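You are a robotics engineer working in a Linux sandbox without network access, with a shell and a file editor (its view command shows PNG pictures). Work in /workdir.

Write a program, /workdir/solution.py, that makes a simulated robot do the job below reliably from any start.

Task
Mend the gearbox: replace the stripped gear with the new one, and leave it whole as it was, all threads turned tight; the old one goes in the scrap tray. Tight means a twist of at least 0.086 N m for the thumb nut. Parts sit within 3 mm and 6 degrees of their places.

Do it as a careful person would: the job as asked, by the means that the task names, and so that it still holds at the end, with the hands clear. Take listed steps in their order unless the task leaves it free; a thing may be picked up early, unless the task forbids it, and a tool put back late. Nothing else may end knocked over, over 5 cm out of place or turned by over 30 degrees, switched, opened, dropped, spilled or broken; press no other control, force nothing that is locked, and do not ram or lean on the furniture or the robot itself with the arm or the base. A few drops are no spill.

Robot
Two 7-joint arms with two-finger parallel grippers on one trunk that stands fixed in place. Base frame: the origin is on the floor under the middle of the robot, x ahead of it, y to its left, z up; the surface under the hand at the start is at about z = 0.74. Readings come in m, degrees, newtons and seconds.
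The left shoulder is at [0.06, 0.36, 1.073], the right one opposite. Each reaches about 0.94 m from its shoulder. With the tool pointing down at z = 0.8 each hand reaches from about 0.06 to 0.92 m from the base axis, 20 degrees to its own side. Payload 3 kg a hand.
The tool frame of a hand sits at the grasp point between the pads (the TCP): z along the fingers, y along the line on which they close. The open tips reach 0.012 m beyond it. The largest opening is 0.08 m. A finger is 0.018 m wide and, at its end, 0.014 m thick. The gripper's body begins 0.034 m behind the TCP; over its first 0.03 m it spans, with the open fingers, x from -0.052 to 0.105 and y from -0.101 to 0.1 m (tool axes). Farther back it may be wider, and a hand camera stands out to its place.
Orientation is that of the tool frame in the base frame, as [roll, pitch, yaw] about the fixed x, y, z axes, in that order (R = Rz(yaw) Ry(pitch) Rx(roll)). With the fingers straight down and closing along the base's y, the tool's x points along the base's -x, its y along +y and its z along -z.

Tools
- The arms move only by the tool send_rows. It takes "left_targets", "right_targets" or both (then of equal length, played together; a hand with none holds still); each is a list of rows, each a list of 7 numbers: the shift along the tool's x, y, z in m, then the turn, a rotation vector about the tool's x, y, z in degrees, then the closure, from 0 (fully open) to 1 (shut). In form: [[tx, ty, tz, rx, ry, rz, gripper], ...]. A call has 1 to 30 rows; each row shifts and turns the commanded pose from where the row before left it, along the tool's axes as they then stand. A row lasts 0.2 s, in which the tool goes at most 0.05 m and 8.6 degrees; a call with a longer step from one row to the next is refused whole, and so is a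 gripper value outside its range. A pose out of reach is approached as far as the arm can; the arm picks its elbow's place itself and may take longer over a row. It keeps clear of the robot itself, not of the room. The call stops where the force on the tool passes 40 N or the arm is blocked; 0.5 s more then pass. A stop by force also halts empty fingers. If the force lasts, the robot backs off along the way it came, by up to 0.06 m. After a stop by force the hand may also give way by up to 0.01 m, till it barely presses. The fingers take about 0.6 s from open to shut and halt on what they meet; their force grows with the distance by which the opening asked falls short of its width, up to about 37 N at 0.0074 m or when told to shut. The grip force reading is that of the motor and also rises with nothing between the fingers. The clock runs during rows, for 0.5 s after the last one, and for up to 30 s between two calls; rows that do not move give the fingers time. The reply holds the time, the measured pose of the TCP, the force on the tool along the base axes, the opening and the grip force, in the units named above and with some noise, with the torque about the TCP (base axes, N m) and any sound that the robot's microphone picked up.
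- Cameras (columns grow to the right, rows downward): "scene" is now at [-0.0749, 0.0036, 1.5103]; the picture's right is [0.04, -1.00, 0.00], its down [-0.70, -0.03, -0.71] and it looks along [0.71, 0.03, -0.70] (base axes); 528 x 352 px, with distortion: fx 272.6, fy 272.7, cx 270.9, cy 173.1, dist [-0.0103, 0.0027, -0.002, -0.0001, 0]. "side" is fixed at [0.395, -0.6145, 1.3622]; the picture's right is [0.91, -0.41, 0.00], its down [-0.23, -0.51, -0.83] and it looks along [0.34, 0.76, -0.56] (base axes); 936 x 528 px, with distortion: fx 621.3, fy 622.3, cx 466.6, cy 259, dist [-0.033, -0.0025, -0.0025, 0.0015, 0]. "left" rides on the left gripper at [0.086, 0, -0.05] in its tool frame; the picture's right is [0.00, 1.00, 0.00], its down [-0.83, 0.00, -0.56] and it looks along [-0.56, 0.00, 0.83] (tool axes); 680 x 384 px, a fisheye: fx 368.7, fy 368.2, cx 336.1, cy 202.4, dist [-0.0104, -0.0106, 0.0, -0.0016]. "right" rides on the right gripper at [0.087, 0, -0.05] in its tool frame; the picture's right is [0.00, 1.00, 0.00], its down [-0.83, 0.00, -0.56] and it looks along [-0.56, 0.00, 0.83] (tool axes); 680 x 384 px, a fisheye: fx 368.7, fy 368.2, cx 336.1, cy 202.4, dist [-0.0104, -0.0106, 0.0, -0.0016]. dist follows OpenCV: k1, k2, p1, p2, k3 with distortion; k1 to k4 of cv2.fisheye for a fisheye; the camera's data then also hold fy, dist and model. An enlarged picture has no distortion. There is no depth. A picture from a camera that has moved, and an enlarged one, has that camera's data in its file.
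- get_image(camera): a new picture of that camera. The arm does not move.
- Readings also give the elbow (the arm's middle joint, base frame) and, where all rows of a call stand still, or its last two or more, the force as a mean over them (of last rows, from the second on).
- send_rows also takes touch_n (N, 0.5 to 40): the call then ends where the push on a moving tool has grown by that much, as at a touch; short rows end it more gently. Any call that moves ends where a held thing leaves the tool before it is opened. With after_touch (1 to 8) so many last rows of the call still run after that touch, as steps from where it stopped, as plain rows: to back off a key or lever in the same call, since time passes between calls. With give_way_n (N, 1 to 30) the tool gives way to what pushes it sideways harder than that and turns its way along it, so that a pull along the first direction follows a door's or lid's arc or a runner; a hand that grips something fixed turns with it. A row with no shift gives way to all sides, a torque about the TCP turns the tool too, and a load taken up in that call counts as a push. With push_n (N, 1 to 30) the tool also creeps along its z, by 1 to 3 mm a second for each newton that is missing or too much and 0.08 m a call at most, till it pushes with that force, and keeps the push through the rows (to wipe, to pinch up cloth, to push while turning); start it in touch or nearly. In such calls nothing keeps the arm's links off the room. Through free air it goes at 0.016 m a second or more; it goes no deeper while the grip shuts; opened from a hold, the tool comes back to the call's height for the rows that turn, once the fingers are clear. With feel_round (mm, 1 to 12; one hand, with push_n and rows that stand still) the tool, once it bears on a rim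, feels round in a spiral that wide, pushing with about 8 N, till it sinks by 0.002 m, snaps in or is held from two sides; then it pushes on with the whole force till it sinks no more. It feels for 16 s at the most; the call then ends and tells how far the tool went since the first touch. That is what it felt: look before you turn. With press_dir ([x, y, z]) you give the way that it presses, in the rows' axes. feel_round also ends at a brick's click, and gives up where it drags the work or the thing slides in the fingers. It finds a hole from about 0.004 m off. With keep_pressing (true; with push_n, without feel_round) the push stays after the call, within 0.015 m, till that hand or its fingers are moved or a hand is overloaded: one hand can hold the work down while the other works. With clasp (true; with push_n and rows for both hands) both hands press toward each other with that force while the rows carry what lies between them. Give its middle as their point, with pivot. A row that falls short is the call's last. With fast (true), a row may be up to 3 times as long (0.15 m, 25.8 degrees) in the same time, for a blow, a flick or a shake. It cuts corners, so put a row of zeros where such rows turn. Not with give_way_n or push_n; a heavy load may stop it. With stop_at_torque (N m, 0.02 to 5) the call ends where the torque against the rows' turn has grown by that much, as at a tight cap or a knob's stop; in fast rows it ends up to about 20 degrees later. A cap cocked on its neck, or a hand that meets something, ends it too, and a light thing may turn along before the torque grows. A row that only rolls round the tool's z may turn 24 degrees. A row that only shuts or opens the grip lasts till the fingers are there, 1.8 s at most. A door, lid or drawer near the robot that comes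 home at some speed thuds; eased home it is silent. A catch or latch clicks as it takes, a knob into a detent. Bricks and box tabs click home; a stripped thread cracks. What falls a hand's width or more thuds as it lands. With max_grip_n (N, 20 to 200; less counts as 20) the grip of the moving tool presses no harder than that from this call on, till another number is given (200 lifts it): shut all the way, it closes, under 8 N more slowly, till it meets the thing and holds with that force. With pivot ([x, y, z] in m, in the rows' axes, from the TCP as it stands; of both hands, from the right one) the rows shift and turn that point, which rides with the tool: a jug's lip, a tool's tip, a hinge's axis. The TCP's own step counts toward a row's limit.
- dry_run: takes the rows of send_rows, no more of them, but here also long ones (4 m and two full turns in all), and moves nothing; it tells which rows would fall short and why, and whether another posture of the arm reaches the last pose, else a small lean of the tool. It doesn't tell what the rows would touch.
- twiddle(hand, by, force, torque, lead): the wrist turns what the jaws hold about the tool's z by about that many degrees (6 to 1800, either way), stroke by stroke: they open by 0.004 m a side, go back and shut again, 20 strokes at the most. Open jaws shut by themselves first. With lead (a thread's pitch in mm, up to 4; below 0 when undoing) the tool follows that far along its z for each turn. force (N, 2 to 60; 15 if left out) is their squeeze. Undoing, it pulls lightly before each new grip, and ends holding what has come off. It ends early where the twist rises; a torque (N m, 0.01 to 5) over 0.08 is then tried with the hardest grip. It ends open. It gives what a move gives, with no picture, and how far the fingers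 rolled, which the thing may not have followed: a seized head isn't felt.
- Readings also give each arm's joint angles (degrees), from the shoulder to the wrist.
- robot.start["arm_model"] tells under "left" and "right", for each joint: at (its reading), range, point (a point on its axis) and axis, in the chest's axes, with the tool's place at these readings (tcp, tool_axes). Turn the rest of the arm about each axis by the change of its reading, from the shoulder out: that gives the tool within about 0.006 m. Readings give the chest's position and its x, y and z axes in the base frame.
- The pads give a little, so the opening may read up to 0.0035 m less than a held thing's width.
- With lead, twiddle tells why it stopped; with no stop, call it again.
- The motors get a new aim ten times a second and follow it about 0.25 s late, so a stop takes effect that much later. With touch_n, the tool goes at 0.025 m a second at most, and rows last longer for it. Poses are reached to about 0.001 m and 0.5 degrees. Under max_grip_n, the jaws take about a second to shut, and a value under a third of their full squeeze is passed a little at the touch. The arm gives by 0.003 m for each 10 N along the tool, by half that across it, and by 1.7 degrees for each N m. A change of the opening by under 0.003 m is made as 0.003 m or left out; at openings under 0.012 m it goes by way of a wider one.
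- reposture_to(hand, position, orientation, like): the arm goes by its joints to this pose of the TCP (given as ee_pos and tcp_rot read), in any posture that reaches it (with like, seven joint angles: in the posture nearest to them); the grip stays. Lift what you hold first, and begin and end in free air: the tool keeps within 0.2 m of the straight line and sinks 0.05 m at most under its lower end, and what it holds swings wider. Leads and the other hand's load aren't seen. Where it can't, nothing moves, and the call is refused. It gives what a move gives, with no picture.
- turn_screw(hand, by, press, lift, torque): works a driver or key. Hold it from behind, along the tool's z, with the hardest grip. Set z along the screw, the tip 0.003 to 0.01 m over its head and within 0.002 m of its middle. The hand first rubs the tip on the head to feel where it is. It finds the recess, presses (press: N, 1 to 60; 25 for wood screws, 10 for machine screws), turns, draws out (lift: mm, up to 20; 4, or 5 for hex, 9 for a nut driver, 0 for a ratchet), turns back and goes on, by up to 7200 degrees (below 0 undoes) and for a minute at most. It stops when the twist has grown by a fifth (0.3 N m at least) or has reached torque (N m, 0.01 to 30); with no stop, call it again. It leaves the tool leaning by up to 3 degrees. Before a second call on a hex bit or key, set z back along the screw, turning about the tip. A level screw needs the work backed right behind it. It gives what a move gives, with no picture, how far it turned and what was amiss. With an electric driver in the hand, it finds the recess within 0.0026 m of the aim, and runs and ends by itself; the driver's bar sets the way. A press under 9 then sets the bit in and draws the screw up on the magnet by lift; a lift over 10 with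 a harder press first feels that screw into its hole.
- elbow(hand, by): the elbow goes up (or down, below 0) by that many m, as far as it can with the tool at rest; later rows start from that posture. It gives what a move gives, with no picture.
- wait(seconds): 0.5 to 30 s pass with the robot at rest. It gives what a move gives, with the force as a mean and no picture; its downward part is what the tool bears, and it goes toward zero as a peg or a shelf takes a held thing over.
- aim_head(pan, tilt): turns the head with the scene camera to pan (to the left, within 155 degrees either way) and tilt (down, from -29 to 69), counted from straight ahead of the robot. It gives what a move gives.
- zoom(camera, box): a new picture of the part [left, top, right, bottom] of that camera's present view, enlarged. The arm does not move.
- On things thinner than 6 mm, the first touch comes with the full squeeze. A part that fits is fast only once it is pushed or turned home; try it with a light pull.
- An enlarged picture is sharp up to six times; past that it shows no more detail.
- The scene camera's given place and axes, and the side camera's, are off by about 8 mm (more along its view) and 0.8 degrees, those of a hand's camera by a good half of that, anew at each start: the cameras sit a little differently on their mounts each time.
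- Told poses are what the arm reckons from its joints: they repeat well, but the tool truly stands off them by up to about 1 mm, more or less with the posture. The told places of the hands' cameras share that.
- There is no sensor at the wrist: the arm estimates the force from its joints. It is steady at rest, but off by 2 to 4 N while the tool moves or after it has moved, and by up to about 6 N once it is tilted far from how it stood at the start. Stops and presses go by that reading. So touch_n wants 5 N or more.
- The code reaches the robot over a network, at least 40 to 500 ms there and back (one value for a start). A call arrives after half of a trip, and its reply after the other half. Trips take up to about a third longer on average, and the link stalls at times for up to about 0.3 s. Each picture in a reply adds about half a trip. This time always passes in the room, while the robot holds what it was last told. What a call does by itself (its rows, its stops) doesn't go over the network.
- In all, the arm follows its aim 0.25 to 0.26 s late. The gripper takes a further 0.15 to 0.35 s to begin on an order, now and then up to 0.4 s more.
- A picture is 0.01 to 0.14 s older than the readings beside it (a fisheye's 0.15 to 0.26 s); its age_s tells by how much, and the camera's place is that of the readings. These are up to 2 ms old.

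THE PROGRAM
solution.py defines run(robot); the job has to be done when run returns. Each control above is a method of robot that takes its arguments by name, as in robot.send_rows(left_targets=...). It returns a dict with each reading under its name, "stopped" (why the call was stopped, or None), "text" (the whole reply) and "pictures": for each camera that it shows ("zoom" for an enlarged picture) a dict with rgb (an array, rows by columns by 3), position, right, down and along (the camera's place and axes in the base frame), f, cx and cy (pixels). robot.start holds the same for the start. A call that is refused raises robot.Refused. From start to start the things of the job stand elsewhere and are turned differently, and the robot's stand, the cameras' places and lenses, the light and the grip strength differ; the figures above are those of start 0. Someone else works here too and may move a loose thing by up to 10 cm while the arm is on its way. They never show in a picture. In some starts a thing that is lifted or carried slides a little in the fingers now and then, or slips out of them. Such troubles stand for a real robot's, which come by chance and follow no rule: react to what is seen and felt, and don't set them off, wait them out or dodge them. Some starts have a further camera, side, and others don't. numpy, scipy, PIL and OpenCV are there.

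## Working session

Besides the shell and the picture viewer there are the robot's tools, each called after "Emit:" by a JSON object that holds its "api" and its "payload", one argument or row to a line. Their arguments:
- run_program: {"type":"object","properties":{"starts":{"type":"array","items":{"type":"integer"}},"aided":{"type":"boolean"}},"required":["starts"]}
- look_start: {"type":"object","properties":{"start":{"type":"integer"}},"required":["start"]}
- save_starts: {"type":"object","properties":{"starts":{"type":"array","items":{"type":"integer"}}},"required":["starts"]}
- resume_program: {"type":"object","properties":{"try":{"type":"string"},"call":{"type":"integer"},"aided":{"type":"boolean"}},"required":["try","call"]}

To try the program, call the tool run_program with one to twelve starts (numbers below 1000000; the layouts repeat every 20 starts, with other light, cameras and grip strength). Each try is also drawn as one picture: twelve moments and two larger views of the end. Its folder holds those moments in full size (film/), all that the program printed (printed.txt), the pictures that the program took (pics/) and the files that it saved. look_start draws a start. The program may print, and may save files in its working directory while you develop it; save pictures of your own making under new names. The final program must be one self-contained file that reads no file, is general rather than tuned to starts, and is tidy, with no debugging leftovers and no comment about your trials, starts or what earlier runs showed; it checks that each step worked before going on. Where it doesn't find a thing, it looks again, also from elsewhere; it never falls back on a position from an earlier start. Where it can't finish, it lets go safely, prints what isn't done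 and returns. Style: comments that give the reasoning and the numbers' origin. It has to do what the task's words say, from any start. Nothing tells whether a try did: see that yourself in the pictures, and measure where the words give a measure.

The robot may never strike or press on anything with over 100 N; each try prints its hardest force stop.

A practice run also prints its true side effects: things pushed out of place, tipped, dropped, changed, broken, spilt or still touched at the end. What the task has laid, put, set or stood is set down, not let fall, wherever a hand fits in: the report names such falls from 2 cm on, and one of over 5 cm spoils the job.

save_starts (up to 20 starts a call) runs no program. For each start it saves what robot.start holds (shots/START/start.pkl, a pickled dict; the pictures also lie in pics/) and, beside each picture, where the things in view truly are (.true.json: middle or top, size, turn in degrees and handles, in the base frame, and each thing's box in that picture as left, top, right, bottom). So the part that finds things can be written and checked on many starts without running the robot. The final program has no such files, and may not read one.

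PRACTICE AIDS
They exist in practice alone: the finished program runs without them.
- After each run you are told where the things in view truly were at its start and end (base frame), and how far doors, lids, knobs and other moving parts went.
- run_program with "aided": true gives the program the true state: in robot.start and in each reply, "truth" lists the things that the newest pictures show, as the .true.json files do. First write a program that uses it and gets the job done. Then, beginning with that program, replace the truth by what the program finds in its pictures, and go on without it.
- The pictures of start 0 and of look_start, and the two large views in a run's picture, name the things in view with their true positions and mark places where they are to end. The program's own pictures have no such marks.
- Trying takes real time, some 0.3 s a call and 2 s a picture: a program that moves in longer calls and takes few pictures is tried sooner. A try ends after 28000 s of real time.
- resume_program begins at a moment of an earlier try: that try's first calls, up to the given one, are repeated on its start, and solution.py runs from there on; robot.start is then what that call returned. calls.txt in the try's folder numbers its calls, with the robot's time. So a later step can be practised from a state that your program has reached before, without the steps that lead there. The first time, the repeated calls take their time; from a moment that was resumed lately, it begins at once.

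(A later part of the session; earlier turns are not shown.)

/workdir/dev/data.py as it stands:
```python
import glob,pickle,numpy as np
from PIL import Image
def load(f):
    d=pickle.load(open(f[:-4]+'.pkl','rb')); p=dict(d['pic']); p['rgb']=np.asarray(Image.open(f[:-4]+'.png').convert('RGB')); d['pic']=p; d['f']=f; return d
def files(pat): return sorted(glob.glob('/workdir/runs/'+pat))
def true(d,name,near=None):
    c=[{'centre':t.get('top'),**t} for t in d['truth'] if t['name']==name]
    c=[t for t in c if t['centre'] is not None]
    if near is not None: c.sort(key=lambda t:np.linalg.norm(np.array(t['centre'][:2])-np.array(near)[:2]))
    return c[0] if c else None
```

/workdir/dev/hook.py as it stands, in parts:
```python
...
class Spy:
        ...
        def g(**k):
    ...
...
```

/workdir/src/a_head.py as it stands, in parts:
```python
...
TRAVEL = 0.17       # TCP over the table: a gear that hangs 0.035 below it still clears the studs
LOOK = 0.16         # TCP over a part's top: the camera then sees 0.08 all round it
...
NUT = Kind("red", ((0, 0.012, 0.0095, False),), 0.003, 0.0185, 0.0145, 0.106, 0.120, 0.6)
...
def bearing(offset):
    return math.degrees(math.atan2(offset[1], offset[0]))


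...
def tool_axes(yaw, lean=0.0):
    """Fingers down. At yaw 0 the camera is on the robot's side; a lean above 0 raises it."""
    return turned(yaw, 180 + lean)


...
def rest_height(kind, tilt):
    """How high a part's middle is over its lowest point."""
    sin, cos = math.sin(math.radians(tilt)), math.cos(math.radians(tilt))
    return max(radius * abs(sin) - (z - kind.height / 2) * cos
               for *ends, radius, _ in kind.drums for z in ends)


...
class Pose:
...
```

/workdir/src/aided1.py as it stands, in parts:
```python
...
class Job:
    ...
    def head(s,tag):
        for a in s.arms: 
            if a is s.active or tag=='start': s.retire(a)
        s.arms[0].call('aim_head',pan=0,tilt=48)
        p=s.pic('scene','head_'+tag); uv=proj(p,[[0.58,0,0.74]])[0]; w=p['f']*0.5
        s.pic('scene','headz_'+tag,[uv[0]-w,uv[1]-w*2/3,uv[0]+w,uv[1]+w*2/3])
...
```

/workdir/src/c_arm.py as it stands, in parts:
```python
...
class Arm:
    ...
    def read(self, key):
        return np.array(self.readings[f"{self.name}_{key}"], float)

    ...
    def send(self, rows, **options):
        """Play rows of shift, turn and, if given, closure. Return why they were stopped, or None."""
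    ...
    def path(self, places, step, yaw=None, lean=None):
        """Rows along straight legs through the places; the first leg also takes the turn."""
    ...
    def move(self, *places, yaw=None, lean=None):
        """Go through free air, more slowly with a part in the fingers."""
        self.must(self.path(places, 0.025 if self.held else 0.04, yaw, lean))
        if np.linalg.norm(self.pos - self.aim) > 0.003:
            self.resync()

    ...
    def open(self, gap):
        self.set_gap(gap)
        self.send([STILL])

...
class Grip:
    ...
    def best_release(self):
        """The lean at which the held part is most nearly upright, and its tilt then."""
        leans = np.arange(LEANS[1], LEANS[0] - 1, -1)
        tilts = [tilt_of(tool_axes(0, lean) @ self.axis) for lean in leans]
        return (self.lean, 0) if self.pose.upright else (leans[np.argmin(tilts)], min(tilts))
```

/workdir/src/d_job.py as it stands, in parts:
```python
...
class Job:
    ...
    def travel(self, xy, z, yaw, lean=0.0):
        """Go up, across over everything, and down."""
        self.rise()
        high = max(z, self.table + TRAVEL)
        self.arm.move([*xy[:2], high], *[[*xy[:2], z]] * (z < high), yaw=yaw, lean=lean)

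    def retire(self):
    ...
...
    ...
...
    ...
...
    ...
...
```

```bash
        """Choose the arm for a place: one that also reaches the goal, by preference the one at work."""
        def cost(arm):
            beyond = 0 if goal is None else max(0, arm.stretch(goal) - REACH)
            return (100 * max(0, arm.stretch(place) - REACH) + (beyond > 0) + beyond
                    + 0.1 * (arm is not self.arm) + 0.01 * arm.stretch(place))
        self.switch(min(self.arms, key=cost))

    def work_yaw(self, heading):
        """The yaw in mid-range at which the fingers close across a thing with this heading."""
        return nearest(heading, self.arm.middle_yaw(self.box.middle), 180)

    def from_box(self, place):
        """The distance from the line between the studs."""
        along, across = ((place - self.box.middle) @ self.box.axes).T[:2]
        return np.hypot(np.maximum(np.abs(along) - STUD_SPAN, 0), across).T

    # Looking

    def head_views(self):
        """The table ahead, then to either side."""
        self.retire()
        for pan in (0, 25, -25):
            self.arms[0].call("aim_head", pan=pan, tilt=48)
            # The middle half of the picture spans the metre of table that the arms reach.
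            reply = self.arms[0].call("zoom", camera="scene", box=[128, 85, 400, 267])
            yield View(reply["pictures"]["zoom"], self.head_error)

    def look(self, target, half, height=LOOK):
        """Two views of the target from opposite sides, so that the camera's errors cancel."""
        arm = self.arm
        xy = arm.shoulder + (target[:2] - arm.shoulder) * min(1, REACH / arm.stretch(target))
        if self.box:
            xy[0] = min(xy[0], self.box.middle[0] + 0.09)   # the leaflet stands behind the gearbox
        first, second = sorted(arm.middle_yaw(xy) + np.array([-90, 90]),
                               key=lambda yaw: abs(yaw - arm.aim_angles()[0]))
        self.travel(xy, target[2] + height, first)
        arm.must([STILL])   # a picture may be 0.26 s old
        views = [arm.view(target, half)]
        arm.must(arm.roll(second) + [STILL])
        return views + [arm.view(target, half)]

    def overview(self, xy):
        """Maps of the table round a place, from high above it."""
        self.use(xy)
        return [Survey(view, self.table + 0.008)
                for view in self.look(np.array([*xy[:2], self.table]), 0.2, 0.28)]

    def fit_upright(self, views, kind, xy, floor, taken):
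        """Fit each view by itself; half of their difference is the error of the camera's place."""
        poses = [fit([view], kind, xy, [floor], taken) for view in views]
        if not all(poses):
            return None
        arm, (a, b) = self.arm, poses
        error = views[0].hand_axes.T @ (b.middle - a.middle) / 2
        if arm.camera_error is None and np.linalg.norm(error) < 0.016:
            arm.camera_error = error
        elif np.linalg.norm(error) > 0.003:
            return None     # the part stands at another height
        return Pose((a.middle + b.middle) / 2, (a.heading + nearest(b.heading, a.heading, 180)) / 2,
                    0, min(a.score, b.score))

    def inspect(self, part, xy, floor, again=True):
        """Look closely for the part near xy, at about that height. Return whether it is there."""
        kind = part.kind
        views = self.look(np.array([*xy[:2], floor + kind.height]), SPAN + kind.radius + 0.005)
        taken = [other.pose.middle for other in self.parts if other.pose and other is not part]
        pose = self.fit_upright(views, kind, xy, floor, taken)
        if not pose and self.box:
            # It may lie any way up: on the table, in the tray, or anywhere on the gearbox.
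            floors = np.arange(0.062, STUD_TOP + 0.003, 0.004) if floor > self.table + 0.04 else [0, 0.005]
            pose = fit(views, kind, xy, self.table + np.array(floors), taken, tumbled=True)
        if not pose:
            return False
        part.pose, part.fallen = pose, False
        if again and (distance(pose.middle, xy) > 0.015 or abs(part.foot - floor) > 0.015):
            return self.inspect(part, pose.middle, part.foot, again=False)
        return True

    def places_for(self, part):
        """Places (xy, floor height) at which to look for a part, the likeliest first."""
        last = (part.pose or self.box).middle

        def likely(surveys):
            others = [other.pose.middle for other in self.parts
                      if other.pose and other is not part and other.kind is part.kind]
            found = [(distance(xy, last) - 0.3 * clear, index, xy) for survey in surveys
                     for index, (xy, clear) in enumerate(survey.candidates(part.kind))
                     if min(arm.stretch(xy) for arm in self.arms) < REACH + 0.03
                     and self.from_box(xy) > 0.035 and xy[0] < self.box.middle[0] + 0.16
                     and all(distance(xy, other) > 0.02 for other in others)]
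            return [(xy, self.table) for *_, xy in sorted(found, key=lambda item: item[0])[:4]]

        on_box = [(self.box.middle + side * 0.03 * self.box.axes[:, 0], self.table + 0.085)
                  for side in (-1, 1)]
        if part.pose:
            if not part.fallen:
                yield last, part.foot
            elif self.from_box(last) > 0.04:
                yield last, self.table
            if self.from_box(last) < 0.07:
                yield from sorted(on_box, key=lambda place: distance(place[0], last))
            yield from likely(self.overview(last))
        else:
            yield from likely([self.survey])
        yield from likely(self.overview(self.box.middle + [0.09, 0, 0]))    # hidden from the head
        for view in self.head_views():
            yield from likely([Survey(view, self.table + 0.008)])
        yield from on_box

    def locate(self, part, goal=None):
        """Find the part's pose, with the arm that is to carry it to the goal."""
        tried = []
        for xy, floor in self.places_for(part):
            if any(distance(xy, place) < 0.02 and abs(floor - height) < 0.02 for place, height in tried):
                continue
            tried.append((xy, floor))
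            self.use(xy, goal)
            if self.inspect(part, xy, floor):
                if self.arm.stretch(part.pose.middle) > REACH:
                    self.use(part.pose.middle, goal)
                return
        raise Setback(f"the {part.name} is nowhere to be seen")

    def find_gearbox(self):
        """Find the nuts, and on them measure the errors of all three cameras."""
        for view in self.head_views():
            seen = Survey(view, self.table + NUT.seat + 0.009).nuts_on_cover()
            if seen and self.inspect_nuts(seen):
                break
        else:
            raise Stuck("no gearbox is to be seen")
        a, b = (nut.pose.middle for nut in self.nuts)
        self.box = Pose((a + b) / 2, bearing(b - a))
        self.head_error[:2] = (self.box.middle - np.mean(seen, 0))[:2]
        view.eye += self.head_error
        self.survey = Survey(view, self.table + 0.008)
        self.tray = self.survey.tray()
        # The fingertips have to work 2.5 mm over the cover, so its height is felt.
        self.travel(self.box.middle, self.table + TRAVEL, self.work_yaw(self.box.heading))
        self.table += self.feel_top(self.cover, self.box.middle, 0.02)
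        for part in self.parts[:-1]:
            xy = (part.pose or self.box).middle[:2]
            part.pose = part.seat = Pose(np.array([*xy, self.table + part.kind.seat + part.kind.height / 2]),
                                         self.box.heading)

    def inspect_nuts(self, seen):
        """The farther arm looks at one nut, then the nearer arm at both."""
        far, near = sorted(self.arms, key=lambda arm: -arm.stretch(np.mean(seen, 0)))
        pairs = sorted(zip(self.nuts, seen), key=lambda pair: far.stretch(pair[1]))
        for arm, (nut, xy) in ((far, pairs[0]), (near, pairs[0]), (near, pairs[1])):
            self.switch(arm)
            if not self.inspect(nut, xy, self.table + NUT.seat):
                return False
        return abs(distance(*(nut.pose.middle for nut in self.nuts)) - 2 * STUD_SPAN) < 0.004

    def find_tray(self):
        """See the tray from where the hand is, which is about over its last known place."""
        view = self.arm.view(np.array([*self.tray[:2], self.table]), 0.2)
        self.tray = Survey(view, self.table + 0.015).tray()
        if self.tray is None:
            raise Setback("the scrap tray is not where it was")

    # Taking and leaving

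    def blocks(self, part):
        """What stands round a part: (middle, heading, half sizes, top) each."""
        box, table = self.box, self.table
        blocks = [(box.middle, box.heading, [0.075, 0.04], table + 0.006),          # base plate
                  (box.middle, box.heading, [0.062, 0.028], table + COVER.seat)]    # housing
        blocks += [(other.seat.middle, 0, [0.003, 0.003], table + other.kind.entry)
                   for other in (*self.nuts, self.output, self.old)]                # studs, shafts
        blocks += [(other.pose.middle, other.pose.heading,
                    [0.062, 0.028] if other.kind is COVER else [other.kind.radius] * 2,
                    other.foot + other.kind.height)
                   for other in self.parts if other.pose and other is not part]
        if self.tray is not None and distance(self.tray, part.pose.middle) > 0.05:
            blocks.append((self.tray, 0, [0.06, 0.06], table + 0.022))
        return blocks

    def grips(self, part):
        """Ways to take the part as it lies, each with a cost for its drawbacks."""
        kind, pose, arm = part.kind, part.pose, self.arm
        middle = arm.middle_yaw(pose.middle)
        square = [nearest(pose.heading + turn, middle) for turn in (0, 180)]
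        yaws = square if kind is COVER else [*square, *np.arange(middle - 135, middle + 136, 10)]
        for yaw in (yaw for yaw in yaws if abs(yaw - middle) < 139):
            if pose.upright:
                # By the hub, with the hand upright unless the gearbox or the leaflet is in the way.
                place = np.array([*pose.middle[:2], part.foot + kind.grip])
                for lean in (0, 10, 15, 20):
                    yield (Grip(pose, place, yaw, lean, kind.width),
                           (0.008 + 0.0002 * lean) * (lean > 0) + 0.00002 * abs(yaw - middle - 15 * arm.side))
                continue
            # Tipped: across the widest drum and square to the axis, so that leaning the hand
            # turns the axis up. A grip askew only serves to get the part into the open.
            low, high, radius, _ = kind.drums[0]
            centre = pose.middle + (low + high - kind.height) / 2 * pose.axes[:, 2]
            askew = abs(math.sin(math.radians(yaw - pose.heading)) * math.sin(math.radians(pose.tilt)))
            for lean in (0, LEANS[0] / 2, LEANS[0]):
                place = np.array([*centre[:2], max(centre[2], part.foot + hand_depth(lean) + 0.002)])
                grip = Grip(pose, place, yaw, lean, 2 * radius)
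                yield grip, 0.0001 * grip.best_release()[1] + 0.03 * askew

    def choose_grip(self, part):
        """The grip that keeps the hand clear of everything and has not failed before."""
        blocks = self.blocks(part)
        # The leaflet's foot is behind both the gearbox and the part, and it leans back by half
        # of its height.
        back = max(part.pose.middle[0] + 0.045, self.box.middle[0] + 0.1)

        def cost(option):
            grip, total = option
            axes = tool_axes(grip.yaw, grip.lean)
            points = grip.place + hand_outline(grip.width + 0.016) @ axes.T
            for middle, heading, half, top in blocks:
                aside = (np.abs((points - middle) @ turned(heading))[:, :2] - half).max(1)
                total += 30 * max(0, 0.007 - np.maximum(aside, points[:, 2] - top).min())
            total += max(0, np.max(points[:, 0] - back - 0.5 * (points[:, 2] - self.table)) + 0.01)
            total += 10 * max(0, self.arm.stretch(grip.place - 0.21 * axes[:, 2]) - REACH - 0.01)  # wrist
            return total + 0.2 * sum(distance(grip.place, failed.place) < 0.01
                                     and abs(nearest(grip.yaw - failed.yaw, 0, 180)) < 25
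                                     for failed in part.failed_grips)

        return min(self.grips(part), key=cost)[0]

    def pick(self, part):
        """Take the part, which has just been located, and lift it."""
        arm, kind = self.arm, part.kind
        if part.on_axis:
            self.grip = Grip(part.pose, np.array([*part.pose.middle[:2], part.foot + kind.grip]),
                             self.work_yaw(self.box.heading), 0, kind.width)
        else:
            self.grip = self.choose_grip(part)
        grip = self.grip
        if part.on_axis and kind is NUT:
            self.unscrew(part)
        else:
            part.failed_grips.append(grip)
            arm.set_gap(grip.width + (0.021 if part.pose.upright else 0.016))
            top = 2 * part.pose.middle[2] - part.foot + 0.005 * (not part.pose.upright)
            self.travel(grip.place, top + hand_depth(grip.lean) + 0.005, grip.yaw, grip.lean)
            if arm.lower(grip.place[2]) and arm.pos[2] > top + TIP - 0.003:
                raise Setback(f"the fingers do not get round the {part.name}")
            slack = 0.002 if part.pose.upright else 0.7 * grip.width
            arm.take(part, grip.width - slack, grip.width + 0.003)
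            part.failed_grips.pop()
        self.rise()

    def set_down(self, xy, floor, yaw):
        """Stand the held part down by touch, as upright as the hand can turn it."""
        arm, grip, part = self.arm, self.grip, self.arm.held
        lean, tilt = grip.best_release()
        offset = tool_axes(yaw, lean) @ grip.offset
        z = floor + max(rest_height(part.kind, tilt) - offset[2], hand_depth(lean))
        self.travel(xy, z + 0.02, yaw, lean)    # the part may have slid down in the fingers
        arm.lower(z - 0.008, expected=z)
        middle = [*(arm.pos + offset)[:2], floor + part.kind.height / 2]
        part.pose = Pose(np.array(middle), grip.pose.heading + yaw - grip.yaw)
        arm.open(arm.opening + 0.016)
        self.rise()

    def free_spot(self, part, room):
        """A place on the bare table in front, near the gearbox and if possible for both arms."""
        places = self.survey.places
        clear = ndimage.distance_transform_edt(self.survey.bare) * Survey.CELL
        for other in self.parts:
            if other.pose and other is not part:
                clear = np.minimum(clear, distance(places, other.pose.middle) - other.kind.radius)
        if self.tray is not None:
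            clear = np.minimum(clear, distance(places, self.tray) - 0.07)
        # The gripper's body, 0.1 to either side, must stay off the housing.
        usable = ((self.from_box(places) > 0.15) & (places[..., 0] < self.box.middle[0] - 0.05)
                  & (places[..., 0] > 0.33) & (self.arm.stretch(places) < REACH - 0.015))
        farther = np.max([arm.stretch(places) for arm in self.arms], 0)
        cost = (distance(places, self.box.middle) + 20 * np.maximum(room - clear, 0)
                + 3 * np.maximum(farther - REACH + 0.015, 0))
        return places[usable][cost[usable].argmin()]

    def park(self):
        """Leave the held part on the table."""
        arm, grip, part = self.arm, self.grip, self.arm.held
        if grip.pose.upright:
            xy = self.free_spot(part, part.kind.radius + 0.04)
            self.set_down(xy, self.table, self.work_yaw(self.box.heading))
        else:
            # The leaning hand needs room, now and for the next turn. That one is easiest with
            # the part's top pointing away from the shoulder.
            xy = self.free_spot(part, 0.13)
            away = bearing(xy[:2] - arm.shoulder)
            self.set_down(xy, self.table, away + 180 * arm.side * (grip.best_release()[0] > grip.lean))

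    def feel_top(self, part, xy, margin):
        """Press on a part in its place. Return how much higher it is than it should be."""
        arm, top = self.arm, self.table + part.kind.seat + part.kind.height + TIP
        arm.move([*xy[:2], top + margin])
        arm.open(0.0095)    # astride the shafts and studs, yet on the narrowest hub
        arm.lower(top - margin, expected=top)
        height = arm.pos[2] - top
        self.rise()
        return height

    # Nuts

    def stroke(self, sense, force):
        """Let go of the nut, roll back, grip, and turn it down (1) or up (-1) along its thread."""
        arm, rows = self.arm, STROKE // 24
        start = arm.middle_yaw(arm.aim) + sense * STROKE / 2
        arm.set_gap(0.028)
        arm.must([STILL, *arm.roll(start), [*STILL, 1]]
                 + [[0, 0, sense * PITCH * 24 / 360, 0, 0, sense * 24]] * rows, max_grip_n=force)
        if abs(arm.opening - NUT.width) > 0.003:
            raise Setback("the fingers missed the thumb nut")

    def unscrew(self, nut):
        """Turn the nut until it follows a light pull, and hold it."""
        arm, z = self.arm, self.table + NUT.seat + NUT.grip
        arm.set_gap(0.032)
        self.travel(nut.pose.middle, z + 0.018, self.grip.yaw)
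        if arm.lower(z):
            raise Setback("the fingers do not get round the thumb nut")
        needed = math.ceil(THREAD / PITCH * 360 / STROKE)
        for count in range(1, needed + 8):
            # A light grip centres itself best, but the first stroke has to break the nut loose.
            self.stroke(-1, 20 if 1 < count < needed else GRIP_N)
            if count >= needed:
                if not arm.send(arm.path([arm.aim + [0, 0, 0.006]], 0.003), touch_n=9):
                    arm.held, arm.held_width = nut, arm.opening
                    return
                arm.open(0.028)
                arm.move([*arm.aim[:2], z + THREAD])
        raise Setback("the thumb nut does not come off")

    def screw(self, nut):
        """Run the nut, which rests on the start of its thread, down and make it tight."""
        arm, z = self.arm, self.table + NUT.seat + NUT.grip
        xy = arm.pos[:2]
        arm.must([[0, 0, 0, 0, 0, 20]] * 6, push_n=5)   # pressed on, so that the thread catches
        arm.open(0.028)
        arm.move([*xy, z + THREAD])
        for _ in range(int(THREAD / PITCH * 360 / STROKE)):
            self.stroke(1, 20)
        arm.open(0.028)
        arm.must(arm.roll(arm.middle_yaw(xy)))
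        arm.move([*xy, z])
        # The last turn is left to twiddle, which measures the twist. It is tight once the torque
        # is reached again with hardly any further turn.
        for _ in range(8):
            reply = arm.call("twiddle", hand=arm.name, by=360, force=15, lead=PITCH * 1000, torque=TIGHT_NM)
            arm.resync()
            arm.set_gap(arm.opening)
            if "torque asked" in (reply["stopped"] or "") and abs(reply["fingers rolled"]) < 30:
                return
            arm.move([*xy, z])
        raise Setback("the thumb nut does not get tight")

    # The steps. Each returns whether it is done, and otherwise is called again.

    def take_off(self, part):
        first = part.pose is part.seat
        self.locate(part)
        if first and part.kind not in (NUT, COVER) and part.foot > self.table + 0.04:
            part.seat = part.pose
        if part.foot < self.table + 0.02:
            return True     # it has fallen on the table, and may wait there
        self.pick(part)
        self.park()
        return True

    def scrap(self, part):
        if self.tray is None:
            self.tray = next((tray for view in self.head_views()
                              if (tray := Survey(view, self.table + 0.015).tray()) is not None), None)
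        if self.tray is None:
            raise Setback("the scrap tray is nowhere to be seen")
        first = part.pose is part.seat
        self.locate(part, self.tray)
        if first and part.foot > self.table + 0.04:
            part.seat = self.new.seat = part.pose
        if distance(part.pose.middle, self.tray) < 0.07:
            self.find_tray()
            if distance(part.pose.middle, self.tray) < 0.04 and part.foot < self.table + 0.012:
                return True
        self.pick(part)
        for _ in range(3):
            if self.arm.stretch(self.tray) > REACH or self.grip.lean:
                break
            yaw = self.work_yaw(self.box.heading)
            self.travel(self.tray, self.table + TRAVEL, yaw)
            self.find_tray()
            if distance(self.tray, self.arm.pos) < 0.015:
                self.set_down(self.tray, self.table + 0.004, yaw)
                return False    # the next call sees whether it is in
        self.park()
        return False

    def put_on(self, part):
        kind, seat = part.kind, part.seat
        self.locate(part, seat.middle)
        arm = self.arm
        if part.on_axis and kind is not NUT and abs(part.foot - self.table - kind.seat) < 0.004:
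            self.travel(part.pose.middle, self.table + TRAVEL, self.work_yaw(seat.heading))
            if self.seated(part, part.pose.middle):
                return True
        self.pick(part)
        if self.grip.lean or not part.pose.upright or arm.stretch(seat.middle) > REACH + 0.01:
            self.park()     # to be taken afresh, or by the other arm
            return False
        home = self.table + kind.seat + kind.grip + THREAD * (kind is NUT)
        entry = self.table + kind.entry + kind.grip
        self.travel(seat.middle, entry + 0.012, self.work_yaw(self.box.heading))
        arm.lower(home - 0.004, expected=home)
        if arm.pos[2] > home + 0.002:
            arm.send([STILL] * 3, push_n=8, feel_round=4)
        if arm.pos[2] > home + 0.002 and kind.toothed:  # rock the teeth into mesh
            arm.send([[0, 0, 0, 0, 0, turn] for turn in [3] * 4 + [-3] * 4], push_n=8)
        if arm.pos[2] > entry - 0.0015:
            raise Setback(f"the {part.name} does not go on")
        part.pose = Pose(np.array([*arm.pos[:2], seat.middle[2]]), seat.heading)
        if kind is NUT:
            self.screw(part)
        else:
            arm.open(kind.width + 0.012)
        return self.seated(part, part.pose.middle)

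    def seated(self, part, xy):
        """The task allows 3 mm; the touch is good to about 1."""
        return abs(self.feel_top(part, xy, 0.012)) < 0.002

    def free_hand(self):
        """After a setback: park what is held, or let go and rise."""
        if self.arm and self.arm.held:
            self.rise()
            self.park()
        elif self.arm and self.arm.aim[2] < self.table + TRAVEL - 0.003:
            self.arm.open(self.arm.opening + 0.008)
            self.rise()

    def persist(self, step, part):
        for _ in range(ROUNDS):
            try:
                self.free_hand()
                if step(part):
                    return
            except Setback as why:
                print(f"Setback: {why}.")
                self.arms[0].call("wait", seconds=2)    # for whatever has fallen to come to rest
        raise Stuck(f"gave up on the {part.name}")

    def mend(self):
        steps = [(self.take_off, "take off", part) for part in (*self.nuts, self.cover, self.spacer, self.output)]
        steps += [(self.scrap, "scrap", self.old)]
        steps += [(self.put_on, "put on", part)
                  for part in (self.new, self.output, self.spacer, self.cover, *self.nuts)]
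        steps += [(self.scrap, "check on", self.old)]
        try:
            for arm in self.arms:
                self.arm = arm
                self.retire()
            self.find_gearbox()
            while steps:
                step, _, part = steps[0]
                self.persist(step, part)
                steps.pop(0)
            print("The gearbox is mended.")
        except (Setback, Stuck, self.robot.Refused) as why:
            print(f"Stopped: {why}. Not done:", ", ".join(f"{verb} the {part.name}" for _, verb, part in steps))
        for _ in range(3):
            try:
                self.free_hand()
                self.retire()
                return
            except (Setback, self.robot.Refused) as why:
                print(f"Setback: {why}.")


def run(robot):
    Job(robot).mend()
E
cat > dev/hook.py <<'E'


# ---- development hook (not in the final program)
import pickle, time, traceback, os
from PIL import Image
class Spy:
    def __init__(s, robot):
        s.r=robot; s.start=robot.start; s.Refused=robot.Refused; s.log=open('log.txt','w'); s.n=0; s.truth=robot.start.get('truth',[]); s.pics=[]; s.t=0
    def note(s,*a): print(*a,file=s.log,flush=True)
    def __getattr__(s,name):
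        f=getattr(s.r,name)
        def g(**k):
            try: o=f(**k)
            except s.Refused as e: s.note('REFUSED',name,e,k); raise
            s.n+=1; s.t=o.get('time_s',s.t)
            if 'truth' in o: s.truth=o['truth']
            if name=='zoom': s.pics.append((s.n,k['camera'],o['pictures']['zoom'])); s.pics=s.pics[-4:]; s.note('  #%d zoom'%s.n,k['camera'],k['box'])
            h=k.get('hand') or ('left' if 'left_targets' in k else 'right' if 'right_targets' in k else None)
            if h:
                extra=[l for l in o['text'].split('\n') if not l.startswith(('left_','right_','time_s','chest','head pan','stopped in row','right joints','left joints','stops so far'))]
                s.note('  #%d'%s.n,name[:4],h[0],len(k.get(h+'_targets',[])),{a:b for a,b in k.items() if 'targets' not in a and a!='hand'} or '','t',o.get('time_s'),o.get(h+'_ee_pos'),o.get(h+'_tcp_rot'),'F',o.get(h+'_contact_force'),'op',o.get(h+'_opening'),'STOP '+o['stopped'] if o['stopped'] else '',' / '.join(extra))
            return o
        return g
def _fmt(p): return p and '%s h%.0f t%.0f s%.2f'%((p.middle*1000).round(1).tolist(),p.heading,p.tilt,p.score)
_NAMES={'cover':'gearbox cover','spacer':'brass spacer'}
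def _wrap(name):
    f=getattr(Job,name)
    def g(s,*a,**k):
        r=s.robot; part=next((x for x in a if isinstance(x,Part)),None)
        if name in('take_off','scrap','put_on'): r.note('STEP',name,part.name,'t',r.t,'call',r.n)
        t0=time.process_time()
        try: o=f(s,*a,**k)
        except Setback as e:
            if name in('take_off','scrap','put_on','free_hand'): r.note('EVENT setback in',name,e)
            raise
        if name=='inspect':
            T=[t for t in r.truth if t['name']==_NAMES.get(part.name,part.name) and 'centre' in t]; T.sort(key=lambda t:distance(t['centre'],part.pose.middle if o else a[1]))
            r.note('SEEN' if o else 'EVENT unseen',part.name,s.arm.name,'at',(a[1][:2]*1000).round(),round(a[2],3),_fmt(part.pose) if o else '','cpu %.1f'%(time.process_time()-t0),T and 'TRUE %s tilt %s'%(T[0]['centre'],T[0]['tilt']) or '')
        if name=='look':
            s.k=getattr(s,'k',0)+1; tag='k%03d'%s.k
            for i,v in enumerate(o): Image.fromarray(v.rgb.astype(np.uint8)).save('%s_%d.png'%(tag,i))
            pickle.dump({'pics':[{q:w for q,w in p[2].items() if q!='rgb'} for p in r.pics[-2:]],'eyes':[v.eye for v in o],'axes':[v.hand_axes for v in o],'target':a[0],'half':a[1],'truth':r.truth,'table':s.table},open(tag+'.pkl','wb')); r.note('  LOOK',tag)
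        if name=='choose_grip': r.note('GRIP',part.name,round(o.yaw),o.lean,(o.place*1000).round(1),o.best_release())
        if name=='feel_top': r.note('FELT',part.name,round(o*1000,1))
        if name=='find_gearbox': r.note('BOX',_fmt(s.box),'table',s.table,'head',s.head_error.round(3),'tray',s.tray,[x.camera_error.round(4) for x in s.arms])
        return o
    setattr(Job,name,g)
for _n in('take_off','scrap','put_on','free_hand','inspect','look','choose_grip','feel_top','find_gearbox'): _wrap(_n)
def experiment(job): job.mend()
def run(robot):
    spy=Spy(robot); job=Job(spy)
    try: experiment(job)
    except Exception as e:
        spy.note(traceback.format_exc()); print('CRASH',repr(e)[:200])
E
cat > mk.sh <<'E'
#!/bin/bash
# ./mk.sh -> final build; ./mk.sh dev [extra.py] -> with logging hook
cd /workdir; cat src/a_head.py src/b_vision.py src/c_arm.py src/d_job.py > solution.py
if [ -n "$1" ]; then cat dev/hook.py $2 >> solution.py; fi
python -m py_compile solution.py
E
./mk.sh dev; grep -h "twid" runs/014_start0/log.txt | head -2 | cut -c1-400; grep -h "left the tool" runs/014_start11/log.txt | cut -c1-400; python - <<'E'
import pickle
s=pickle.load(open('/workdir/shots/0/start.pkl','rb')); print({k:(v if k!='rgb' else v.shape) for k,v in s['pictures']['left'].items()}); print([j['range'] for j in s['arm_model']['right']['joints']] if 'joints' in s['arm_model']['right'] else s['arm_model']['right'])
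E
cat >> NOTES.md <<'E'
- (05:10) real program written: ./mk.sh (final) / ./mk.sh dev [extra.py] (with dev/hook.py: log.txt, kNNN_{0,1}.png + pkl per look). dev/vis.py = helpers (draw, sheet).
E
```

```text
  #223 twid l 0 {'by': 360, 'force': 15, 'lead': 0.8, 'torque': 0.16} t 557.8 [0.692, -0.0489, 0.8598] [-180.0, 0.4, 105.0] F [0.4, 0.0, 0.9] Tz -0.02 op 0.0313 gf 0.0 STOP the twist at the wrist rose to the torque asked for fingers rolled: 193.0 / strokes: 4 / stopped: the twist at the wrist rose to the torque asked for
  #224 twid l 0 {'by': 360, 'force': 15, 'lead': 0.8, 'torque': 0.16} t 570.2 [0.692, -0.0489, 0.8599] [180.0, 0.3, 101.4] F [0.7, -0.3, 0.0] Tz 0.0 op 0.0291 gf 0.0 STOP the twist at the wrist rose to the torque asked for fingers rolled: 2.0 / strokes: 2 / stopped: the twist at the wrist rose to the torque asked for
  #143 send l 8  t 314.5 [0.5938, -0.0803, 0.8285] [179.9, 0.1, 90.1] F [0.4, -0.8, -0.3] Tz -0.12 op 0.0 gf 0.0 STOP stopped in row 4 (left hand): the held thing left the tool; the commanded pose is now the measured one 
  #160 send l 7  t 343.3 [0.6787, 0.0598, 0.9093] [179.9, 0.1, 89.9] F [0.0, 0.6, 0.5] Tz -0.07 op 0.0 gf 4.2 STOP stopped in row 7 (left hand): the held thing left the tool; the commanded pose is now the measured one heard: thud
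{'position': array([0.519 , 0.2732, 1.1603]), 'right': array([-1.4e-03,  1.0e+00,  9.0e-04]), 'down': array([8.275e-01, 6.000e-04, 5.615e-01]), 'along': array([ 0.5615,  0.0016, -0.8275]), 'f': 368.7, 'cx': 336.1, 'cy': 202.4, 'fy': 368.2, 'dist': array([-0.0104, -0.0106,  0.    , -0.0016]), 'model': 'fisheye', 'age_s': 0.224, 'rgb': (384, 680, 3)}
{'at': [12.68, -8.42, 5.7, 120.46, 0.87, 67.88, 18.02], 'range': [[-164.0, 164.0], [-99.0, 99.0], [-164.0, 164.0], [6.0, 174.0], [-164.0, 164.0], [-33.0, 179.0], [-209.0, 119.0]], 'point': [[0.06, -0.36, 0.0], [0.06, -0.36, 0.0], [0.0148, -0.3702, 0.3126], [0.0923, -0.3443, 0.3246], [0.4598, -0.2236, 0.2567], [0.4598, -0.2236, 0.2567], [0.5436, -0.1965, 0.1498]], 'axis': [[0.0, 0.0, 1.0], [-0.2196, 0.9756, 0.0], [-0.1429, -0.0322, 0.9892], [-0.3144, 0.9492, -0.0146], [0.8814, 0.2862, -0.3759], [-0.309, 0.9511, -0.0005], [0.0008, -0.0003, -1.0]], 'slides': [False, False, False, False, False, False, False], 'tcp': [0.5437, -0.1965, 0.0498], 'tool_axes': [[-1.0, 0.0004, -0.0008], [0.0004, 1.0, -0.0003], [0.0008, -0.0003, -1.0]]}
```

```bash
cd /workdir && python - <<'E'
s=open('src/d_job.py').read()
s=s.replace('''        taken = [other.pose.middle for other in self.parts if other.pose and other is not part]
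''','''        taken = [other.pose.middle for other in self.parts if other.pose and other is not part
                 and (other.kind is kind or other.kind.toothed and kind.toothed)]
''')
s=s.replace('''        self.table += self.feel_top(self.cover, self.box.middle, 0.02)
        for part in self.parts[:-1]:
            xy = (part.pose or self.box).middle[:2]
            part.pose = part.seat = Pose(np.array([*xy, self.table + part.kind.seat + part.kind.height / 2]),
                                         self.box.heading)
''','''        higher = self.feel_top(self.cover, self.box.middle, 0.02)
        self.table += higher
        for arm in self.arms:
            if arm.camera_error is not None:
                arm.camera_error[0] -= higher * 0.087 / (LOOK + 0.05)   # the parallax of that height
        for part in self.parts:
            xy = (part.pose or self.box).middle[:2]
            part.pose = part.seat = Pose(np.array([*xy, self.table + part.kind.seat + part.kind.height / 2]),
                                         self.box.heading)
        self.new.pose = None
''')
s=s.replace("            if not self.inspect(nut, xy, self.table + NUT.seat):\n","            if not self.inspect(nut, xy, self.table + NUT.seat) and arm is near:\n")
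open('src/d_job.py','w').write(s)
E
./mk.sh dev
```

```text
(no output)
```

Emit:
{"api": "run_program", "payload": {
  "starts": [0,5],
  "aided": true
}}

```text
start 0: the program ran to its end; ended at 8 s after 4 calls; force stops 0; side effects: none; picture: runs/015_start0/film.png
truly, at the start (base frame, m): new gear middle [0.648, 0.153, 0.754], turned 41.0 degrees; gearbox cover middle [0.692, 0.004, 0.829], turned -90.0 degrees; thumb nut middle [0.692, 0.057, 0.852], turned -90.0 degrees; thumb nut middle [0.692, -0.049, 0.852], turned -90.0 degrees; scrap tray top [0.644, -0.179, 0.744], turned 100.0 degrees; scrap tray middle [0.644, -0.179, 0.751], turned -80.0 degrees; spot lamp middle [0.592, 0.49, 0.765], turned -90.0 degrees; model jerry can middle [0.659, 0.494, 0.772], turned -90.0 degrees; inner ring middle [0.68, -0.306, 0.753], turned -90.0 degrees; spot lamp middle [0.592, 0.54, 0.765], turned -90.0 degrees; rear rim half middle [0.68, -0.399, 0.773], turned -90.0 degrees; model jerry can middle [0.659, 0.562, 0.772], turned -90.0 degrees; cooler lid middle [0.737, 0.515, 0.755], turned -90.0 degrees
truly, at the end (base frame, m): new gear middle [0.648, 0.153, 0.754], turned 41.0 degrees; gearbox cover middle [0.692, 0.004, 0.829], turned -90.0 degrees; thumb nut middle [0.692, 0.057, 0.852], turned -90.0 degrees; thumb nut middle [0.692, -0.049, 0.852], turned -90.0 degrees; scrap tray top [0.644, -0.179, 0.744], turned 100.0 degrees; spot lamp middle [0.592, 0.49, 0.765], turned -90.0 degrees; spot lamp middle [0.592, 0.54, 0.765], turned -90.0 degrees; spot lamp middle [0.592, 0.59, 0.765], turned -90.0 degrees; model jerry can middle [0.659, 0.494, 0.772], turned -90.0 degrees; model jerry can middle [0.659, 0.562, 0.772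], turned -90.0 degrees; rear rim half middle [0.68, -0.399, 0.773], turned -90.0 degrees
CRASH TypeError("can't multiply sequence by non-int of type 'numpy.bool'")

start 5: the program ran to its end; ended at 6 s after 4 calls; force stops 0; side effects: none; picture: runs/015_start5/film.png
truly, at the start (base frame, m): new gear middle [0.666, 0.059, 0.754], turned 112.0 degrees; gearbox cover middle [0.592, 0.054, 0.829], turned -90.0 degrees; thumb nut middle [0.592, 0.107, 0.852], turned -90.0 degrees; thumb nut middle [0.592, 0.001, 0.852], turned -90.0 degrees; scrap tray top [0.621, -0.103, 0.744], turned 19.0 degrees; inner ring middle [0.58, -0.256, 0.753], turned -90.0 degrees; scrap tray middle [0.621, -0.103, 0.751], turned -161.0 degrees; gearbox leaflet middle [0.821, 0.143, 0.873], turned -93.0 degrees; rear rim half middle [0.58, -0.349, 0.773], turned -90.0 degrees; crawler tyre middle [0.71, -0.301, 0.76], turned -90.0 degrees
truly, at the end (base frame, m): new gear middle [0.666, 0.059, 0.754], turned 112.0 degrees; gearbox cover middle [0.592, 0.054, 0.829], turned -90.0 degrees; thumb nut middle [0.592, 0.107, 0.852], turned -90.0 degrees; thumb nut middle [0.592, 0.001, 0.852], turned -90.0 degrees; scrap tray top [0.621, -0.103, 0.744], turned 19.0 degrees; spot lamp middle [0.492, 0.54, 0.765], turned -90.0 degrees; spot lamp middle [0.492, 0.59, 0.765], turned -90.0 degrees; model jerry can middle [0.559, 0.544, 0.772], turned -90.0 degrees; spot lamp middle [0.492, 0.64, 0.765], turned -90.0 degrees; model jerry can middle [0.559, 0.612, 0.772], turned -90.0 degrees; rear rim half middle [0.58, -0.349, 0.773], turned -90.0 degrees; model jerry can middle [0.559, 0.68, 0.772], turned -90.0 degrees; inner ring middle [0.58, -0.256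, 0.753], turned -90.0 degrees; cooler lid middle [0.637, 0.565, 0.755], turned -90.0 degrees
CRASH TypeError("can't multiply sequence by non-int of type 'numpy.bool'")
```

```bash
cd /workdir && python - <<'E'
s=open('src/d_job.py').read()
s=s.replace('''        high = max(z, self.table + TRAVEL)
        self.arm.move([*xy[:2], high], *[[*xy[:2], z]] * (z < high), yaw=yaw, lean=lean)
''','''        heights = [z] if z >= self.table + TRAVEL else [self.table + TRAVEL, z]
        self.arm.move(*([*xy[:2], height] for height in heights), yaw=yaw, lean=lean)
''')
open('src/d_job.py','w').write(s)
E
cat > dev/mock.py <<'E'
import sys,pickle; sys.path.insert(0,'dev')
from data import *
src=''.join(open('src/%s.py'%n).read() for n in('a_head','b_vision','c_arm','d_job')); exec(src)
class R:
    class Refused(Exception): pass
    def __init__(s,n):
        s.n=n; s.start=pickle.load(open('shots/%d/start.pkl'%n,'rb')); s.r=dict(s.start); s.calls=0
        s.P={h:np.array(s.r[h+'_ee_pos']) for h in('left','right')}; s.A={h:Rotation.from_euler('xyz',s.r[h+'_tcp_rot'],degrees=True).as_matrix() for h in s.P}
        s.head=load(files('014_start%d/p002*.png'%n)[0]); s.w=0.0185
    def out(s,**k): s.calls+=1; return {**s.r,'stopped':None,**k}
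    def send_rows(s,**k):
        h='left' if 'left_targets' in k else 'right'; rows=k[h+'_targets']; assert 1<=len(rows)<=30
        for r in rows:
            assert all(type(x) is float for x in r) and len(r)==7 and 0<=r[6]<=1,r
            assert np.linalg.norm(r[:3])<=.05 and (np.linalg.norm(r[3:6])<=8.6 or (r[3]==r[4]==0 and abs(r[5])<=24)),r
            s.P[h]=s.P[h]+s.A[h]@r[:3]; s.A[h]=s.A[h]@Rotation.from_rotvec(r[3:6],degrees=True).as_matrix()
        s.r[h+'_ee_pos']=s.P[h].tolist(); s.r[h+'_tcp_rot']=Rotation.from_matrix(s.A[h]).as_euler('xyz',degrees=True).tolist(); s.r[h+'_opening']=max(.08*(1-r[6]),s.w)
        return s.out()
    def aim_head(s,**k): return s.out()
    def wait(s,**k): return s.out()
    def twiddle(s,**k): return s.out(**{'stopped':'torque asked','fingers rolled':2})
    def zoom(s,camera,box): assert all(type(b) is int for b in box) and min(box)>=0 and box[2]<=680 and box[3]<=384,box; return s.out(pictures={'zoom':s.head['pic']})
def go(n,tip=None):
    r=R(n); j=Job(r); T={t['name']:t for t in r.head['truth'] if 'centre' in t}; c=np.array(T['gearbox cover']['centre'])
    world={j.cover:Pose(c,90),j.spacer:Pose(c+[0,-.021,.008]),j.output:Pose(c+[0,-.021,-.0055]),j.old:Pose(c+[0,.009,-.01]),j.new:Pose(np.array(T['new gear']['centre']) if 'new gear' in T else c+[.074,.005,-.075])}
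    def inspect(part,xy,floor,again=True):
        j.look(np.array([*xy[:2],floor+part.kind.height]),.06)
        if part not in world: world[part]=Pose(c+[0,.053*np.sign(xy[1]-c[1]),.023])
        if part.seat and tip and part.name==tip[0] and world[j.new].middle[2]>.8 and not hasattr(part,'x'): part.x=1; world[part]=Pose(np.array([*(c[:2]+tip[1]),.74+rest_height(part.kind,tip[3])]),tip[2],tip[3])
        j.arm.camera_error=np.zeros(3); part.pose=world[part]; return True
    j.inspect=inspect; j.find_tray=lambda:None
    def lower(z,expected=None): a=j.arm; a.send(a.path([[*a.aim[:2],expected or z]],.004)); return bool(expected)
    for a in j.arms: a.lower=lower
    pick,sd,seated=j.pick,j.set_down,j.seated
    def pk(p):
        r.w=p.kind.width if p.pose.upright else 2*p.kind.radius; pick(p); g=j.grip; print(' pick',p.name,j.arm.name,round(g.yaw),g.lean,end=';')
    def s2(xy,floor,yaw):
        p=j.arm.held; l,t=j.grip.best_release(); sd(xy,floor,yaw); ax=tool_axes(yaw,l)@j.grip.axis; t=0 if t<60 else 90
        world[p]=Pose(np.array([*xy[:2],floor+rest_height(p.kind,t)]),bearing(ax) if t else p.pose.heading,t); print(' down',xy[:2].round(2),round(yaw),l,t)
    def s3(p,xy): world[p]=p.pose; return seated(p,xy)
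    j.pick,j.set_down,j.seated=pk,s2,s3
    j.mend(); print('calls',r.calls)
go(5,('output gear',[-.05,-.095],20,144)); go(15,('thumb nut',[-.1,0],20,180))
E
python dev/mock.py
```

```text
 pick thumb nut left -90 0; down [0.44 0.05] -90 0 0
 pick thumb nut left -90 0; down [ 0.44 -0.01] -90 0 0
 pick cover left -90 0; down [0.44 0.17] -90 0 0
 pick spacer left -90 0; down [ 0.46 -0.06] -90 0 0
 pick output gear left -90 0; down [ 0.49 -0.12] -90 0 0
 pick stripped gear left -90 0; down [ 0.63 -0.1 ] -90 0 0
 pick new gear left -16 15; down [0.38 0.02] -90 15 0
 pick new gear left -107 0; pick output gear left -170 0; down [ 0.42 -0.2 ] -237 55 90
 pick output gear left -231 -28; down [ 0.42 -0.2 ] -237 55 0
 pick output gear left -117 0; pick spacer left -107 0; pick cover left -90 0; pick thumb nut left -99 0; pick thumb nut left -104 0;The gearbox is mended.
calls 308
 pick thumb nut left -90 0; down [0.49 0.05] -90 0 0
 pick thumb nut left -90 0; down [ 0.49 -0.01] -90 0 0
 pick cover left -90 0; down [0.48 0.17] -90 0 0
 pick spacer left -90 0; down [ 0.51 -0.06] -90 0 0
 pick output gear left -90 0; down [ 0.53 -0.13] -90 0 0
 pick stripped gear right 90 0; down [ 0.68 -0.14] 90 0 0
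 pick new gear left -70 0; pick output gear left -106 0; pick spacer left -104 0; pick cover left -90 0; pick thumb nut left 20 -28; down [0.45 0.13] -211 55 90
 pick thumb nut left -211 -28; down [0.45 0.13] -211 55 0
 pick thumb nut left -91 0; pick thumb nut left 20 -28; down [0.44 0.05] -219 55 90
 pick thumb nut left -219 -28; down [0.44 0.05] -219 55 0
 pick thumb nut left -99 0;The gearbox is mended.
calls 316
```

```bash
cd /workdir && ./mk.sh dev
```

```text
(no output)
```

Emit:
{"api": "run_program", "payload": {
  "starts": [0,5],
  "aided": true
}}

```text
start 0: the program ran to its end; ended at 812 s after 286 calls; force stops 0; side effects: none; picture: runs/016_start0/film.png
truly, at the start (base frame, m): new gear middle [0.648, 0.153, 0.754], turned 41.0 degrees; gearbox cover middle [0.692, 0.004, 0.829], turned -90.0 degrees; thumb nut middle [0.692, 0.057, 0.852], turned -90.0 degrees; thumb nut middle [0.692, -0.049, 0.852], turned -90.0 degrees; scrap tray top [0.644, -0.179, 0.744], turned 100.0 degrees; scrap tray middle [0.644, -0.179, 0.751], turned -80.0 degrees; spot lamp middle [0.592, 0.49, 0.765], turned -90.0 degrees; model jerry can middle [0.659, 0.494, 0.772], turned -90.0 degrees; inner ring middle [0.68, -0.306, 0.753], turned -90.0 degrees; spot lamp middle [0.592, 0.54, 0.765], turned -90.0 degrees; rear rim half middle [0.68, -0.399, 0.773], turned -90.0 degrees; model jerry can middle [0.659, 0.562, 0.772], turned -90.0 degrees; cooler lid middle [0.737, 0.515, 0.755], turned -90.0 degrees
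truly, at the end (base frame, m): new gear middle [0.692, 0.013, 0.819], turned 31.0 degrees; gearbox cover middle [0.691, 0.004, 0.829], turned -90.0 degrees; thumb nut middle [0.692, 0.057, 0.852], turned -37.0 degrees; thumb nut middle [0.692, -0.049, 0.852], turned 9.0 degrees; stripped gear middle [0.643, -0.179, 0.758], turned -90.0 degrees; scrap tray top [0.644, -0.179, 0.744], turned 100.0 degrees; spot lamp middle [0.592, 0.49, 0.765], turned -90.0 degrees; spot lamp middle [0.592, 0.54, 0.765], turned -90.0 degrees; spot lamp middle [0.592, 0.59, 0.765], turned -90.0 degrees; model jerry can middle [0.659, 0.494, 0.772], turned -90.0 degrees; model jerry can middle [0.659, 0.562, 0.772], turned -90.0 degrees; rear rim half middle [0.68, -0.399, 0.773], turned -90.0 degrees
Setback: the spacer has slipped out of the fingers.
The gearbox is mended.

start 5: the program ran to its end; ended at 808 s after 361 calls; force stops 0; side effects: none; picture: runs/016_start5/film.png
truly, at the start (base frame, m): new gear middle [0.666, 0.059, 0.754], turned 112.0 degrees; gearbox cover middle [0.592, 0.054, 0.829], turned -90.0 degrees; thumb nut middle [0.592, 0.107, 0.852], turned -90.0 degrees; thumb nut middle [0.592, 0.001, 0.852], turned -90.0 degrees; scrap tray top [0.621, -0.103, 0.744], turned 19.0 degrees; inner ring middle [0.58, -0.256, 0.753], turned -90.0 degrees; scrap tray middle [0.621, -0.103, 0.751], turned -161.0 degrees; gearbox leaflet middle [0.821, 0.143, 0.873], turned -93.0 degrees; rear rim half middle [0.58, -0.349, 0.773], turned -90.0 degrees; crawler tyre middle [0.71, -0.301, 0.76], turned -90.0 degrees
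truly, at the end (base frame, m): new gear middle [0.592, 0.063, 0.819], turned -178.0 degrees; gearbox cover middle [0.592, 0.054, 0.829], turned -90.0 degrees; thumb nut middle [0.592, 0.107, 0.852], turned -55.0 degrees; thumb nut middle [0.592, 0.001, 0.852], turned -2.0 degrees; stripped gear middle [0.615, -0.11, 0.758], turned -90.0 degrees; scrap tray top [0.621, -0.103, 0.744], turned 19.0 degrees; spot lamp middle [0.492, 0.54, 0.765], turned -90.0 degrees; spot lamp middle [0.492, 0.59, 0.765], turned -90.0 degrees; model jerry can middle [0.559, 0.544, 0.772], turned -90.0 degrees; spot lamp middle [0.492, 0.64, 0.765], turned -90.0 degrees; model jerry can middle [0.559, 0.612, 0.772], turned -90.0 degrees; rear rim half middle [0.58, -0.349, 0.773], turned -90.0 degrees; model jerry can middle [0.559, 0.68, 0.772], turned -90.0 degrees; inner ring middle [0.58, -0.256, 0.753], turned -90.0 degrees; cooler lid middle [0.637, 0.565, 0.755], turned -90.0 degrees
Setback: the scrap tray is not where it was.
Setback: the scrap tray is not where it was.
Setback: the scrap tray is not where it was.
Setback: the scrap tray is not where it was.
The gearbox is mended.
```

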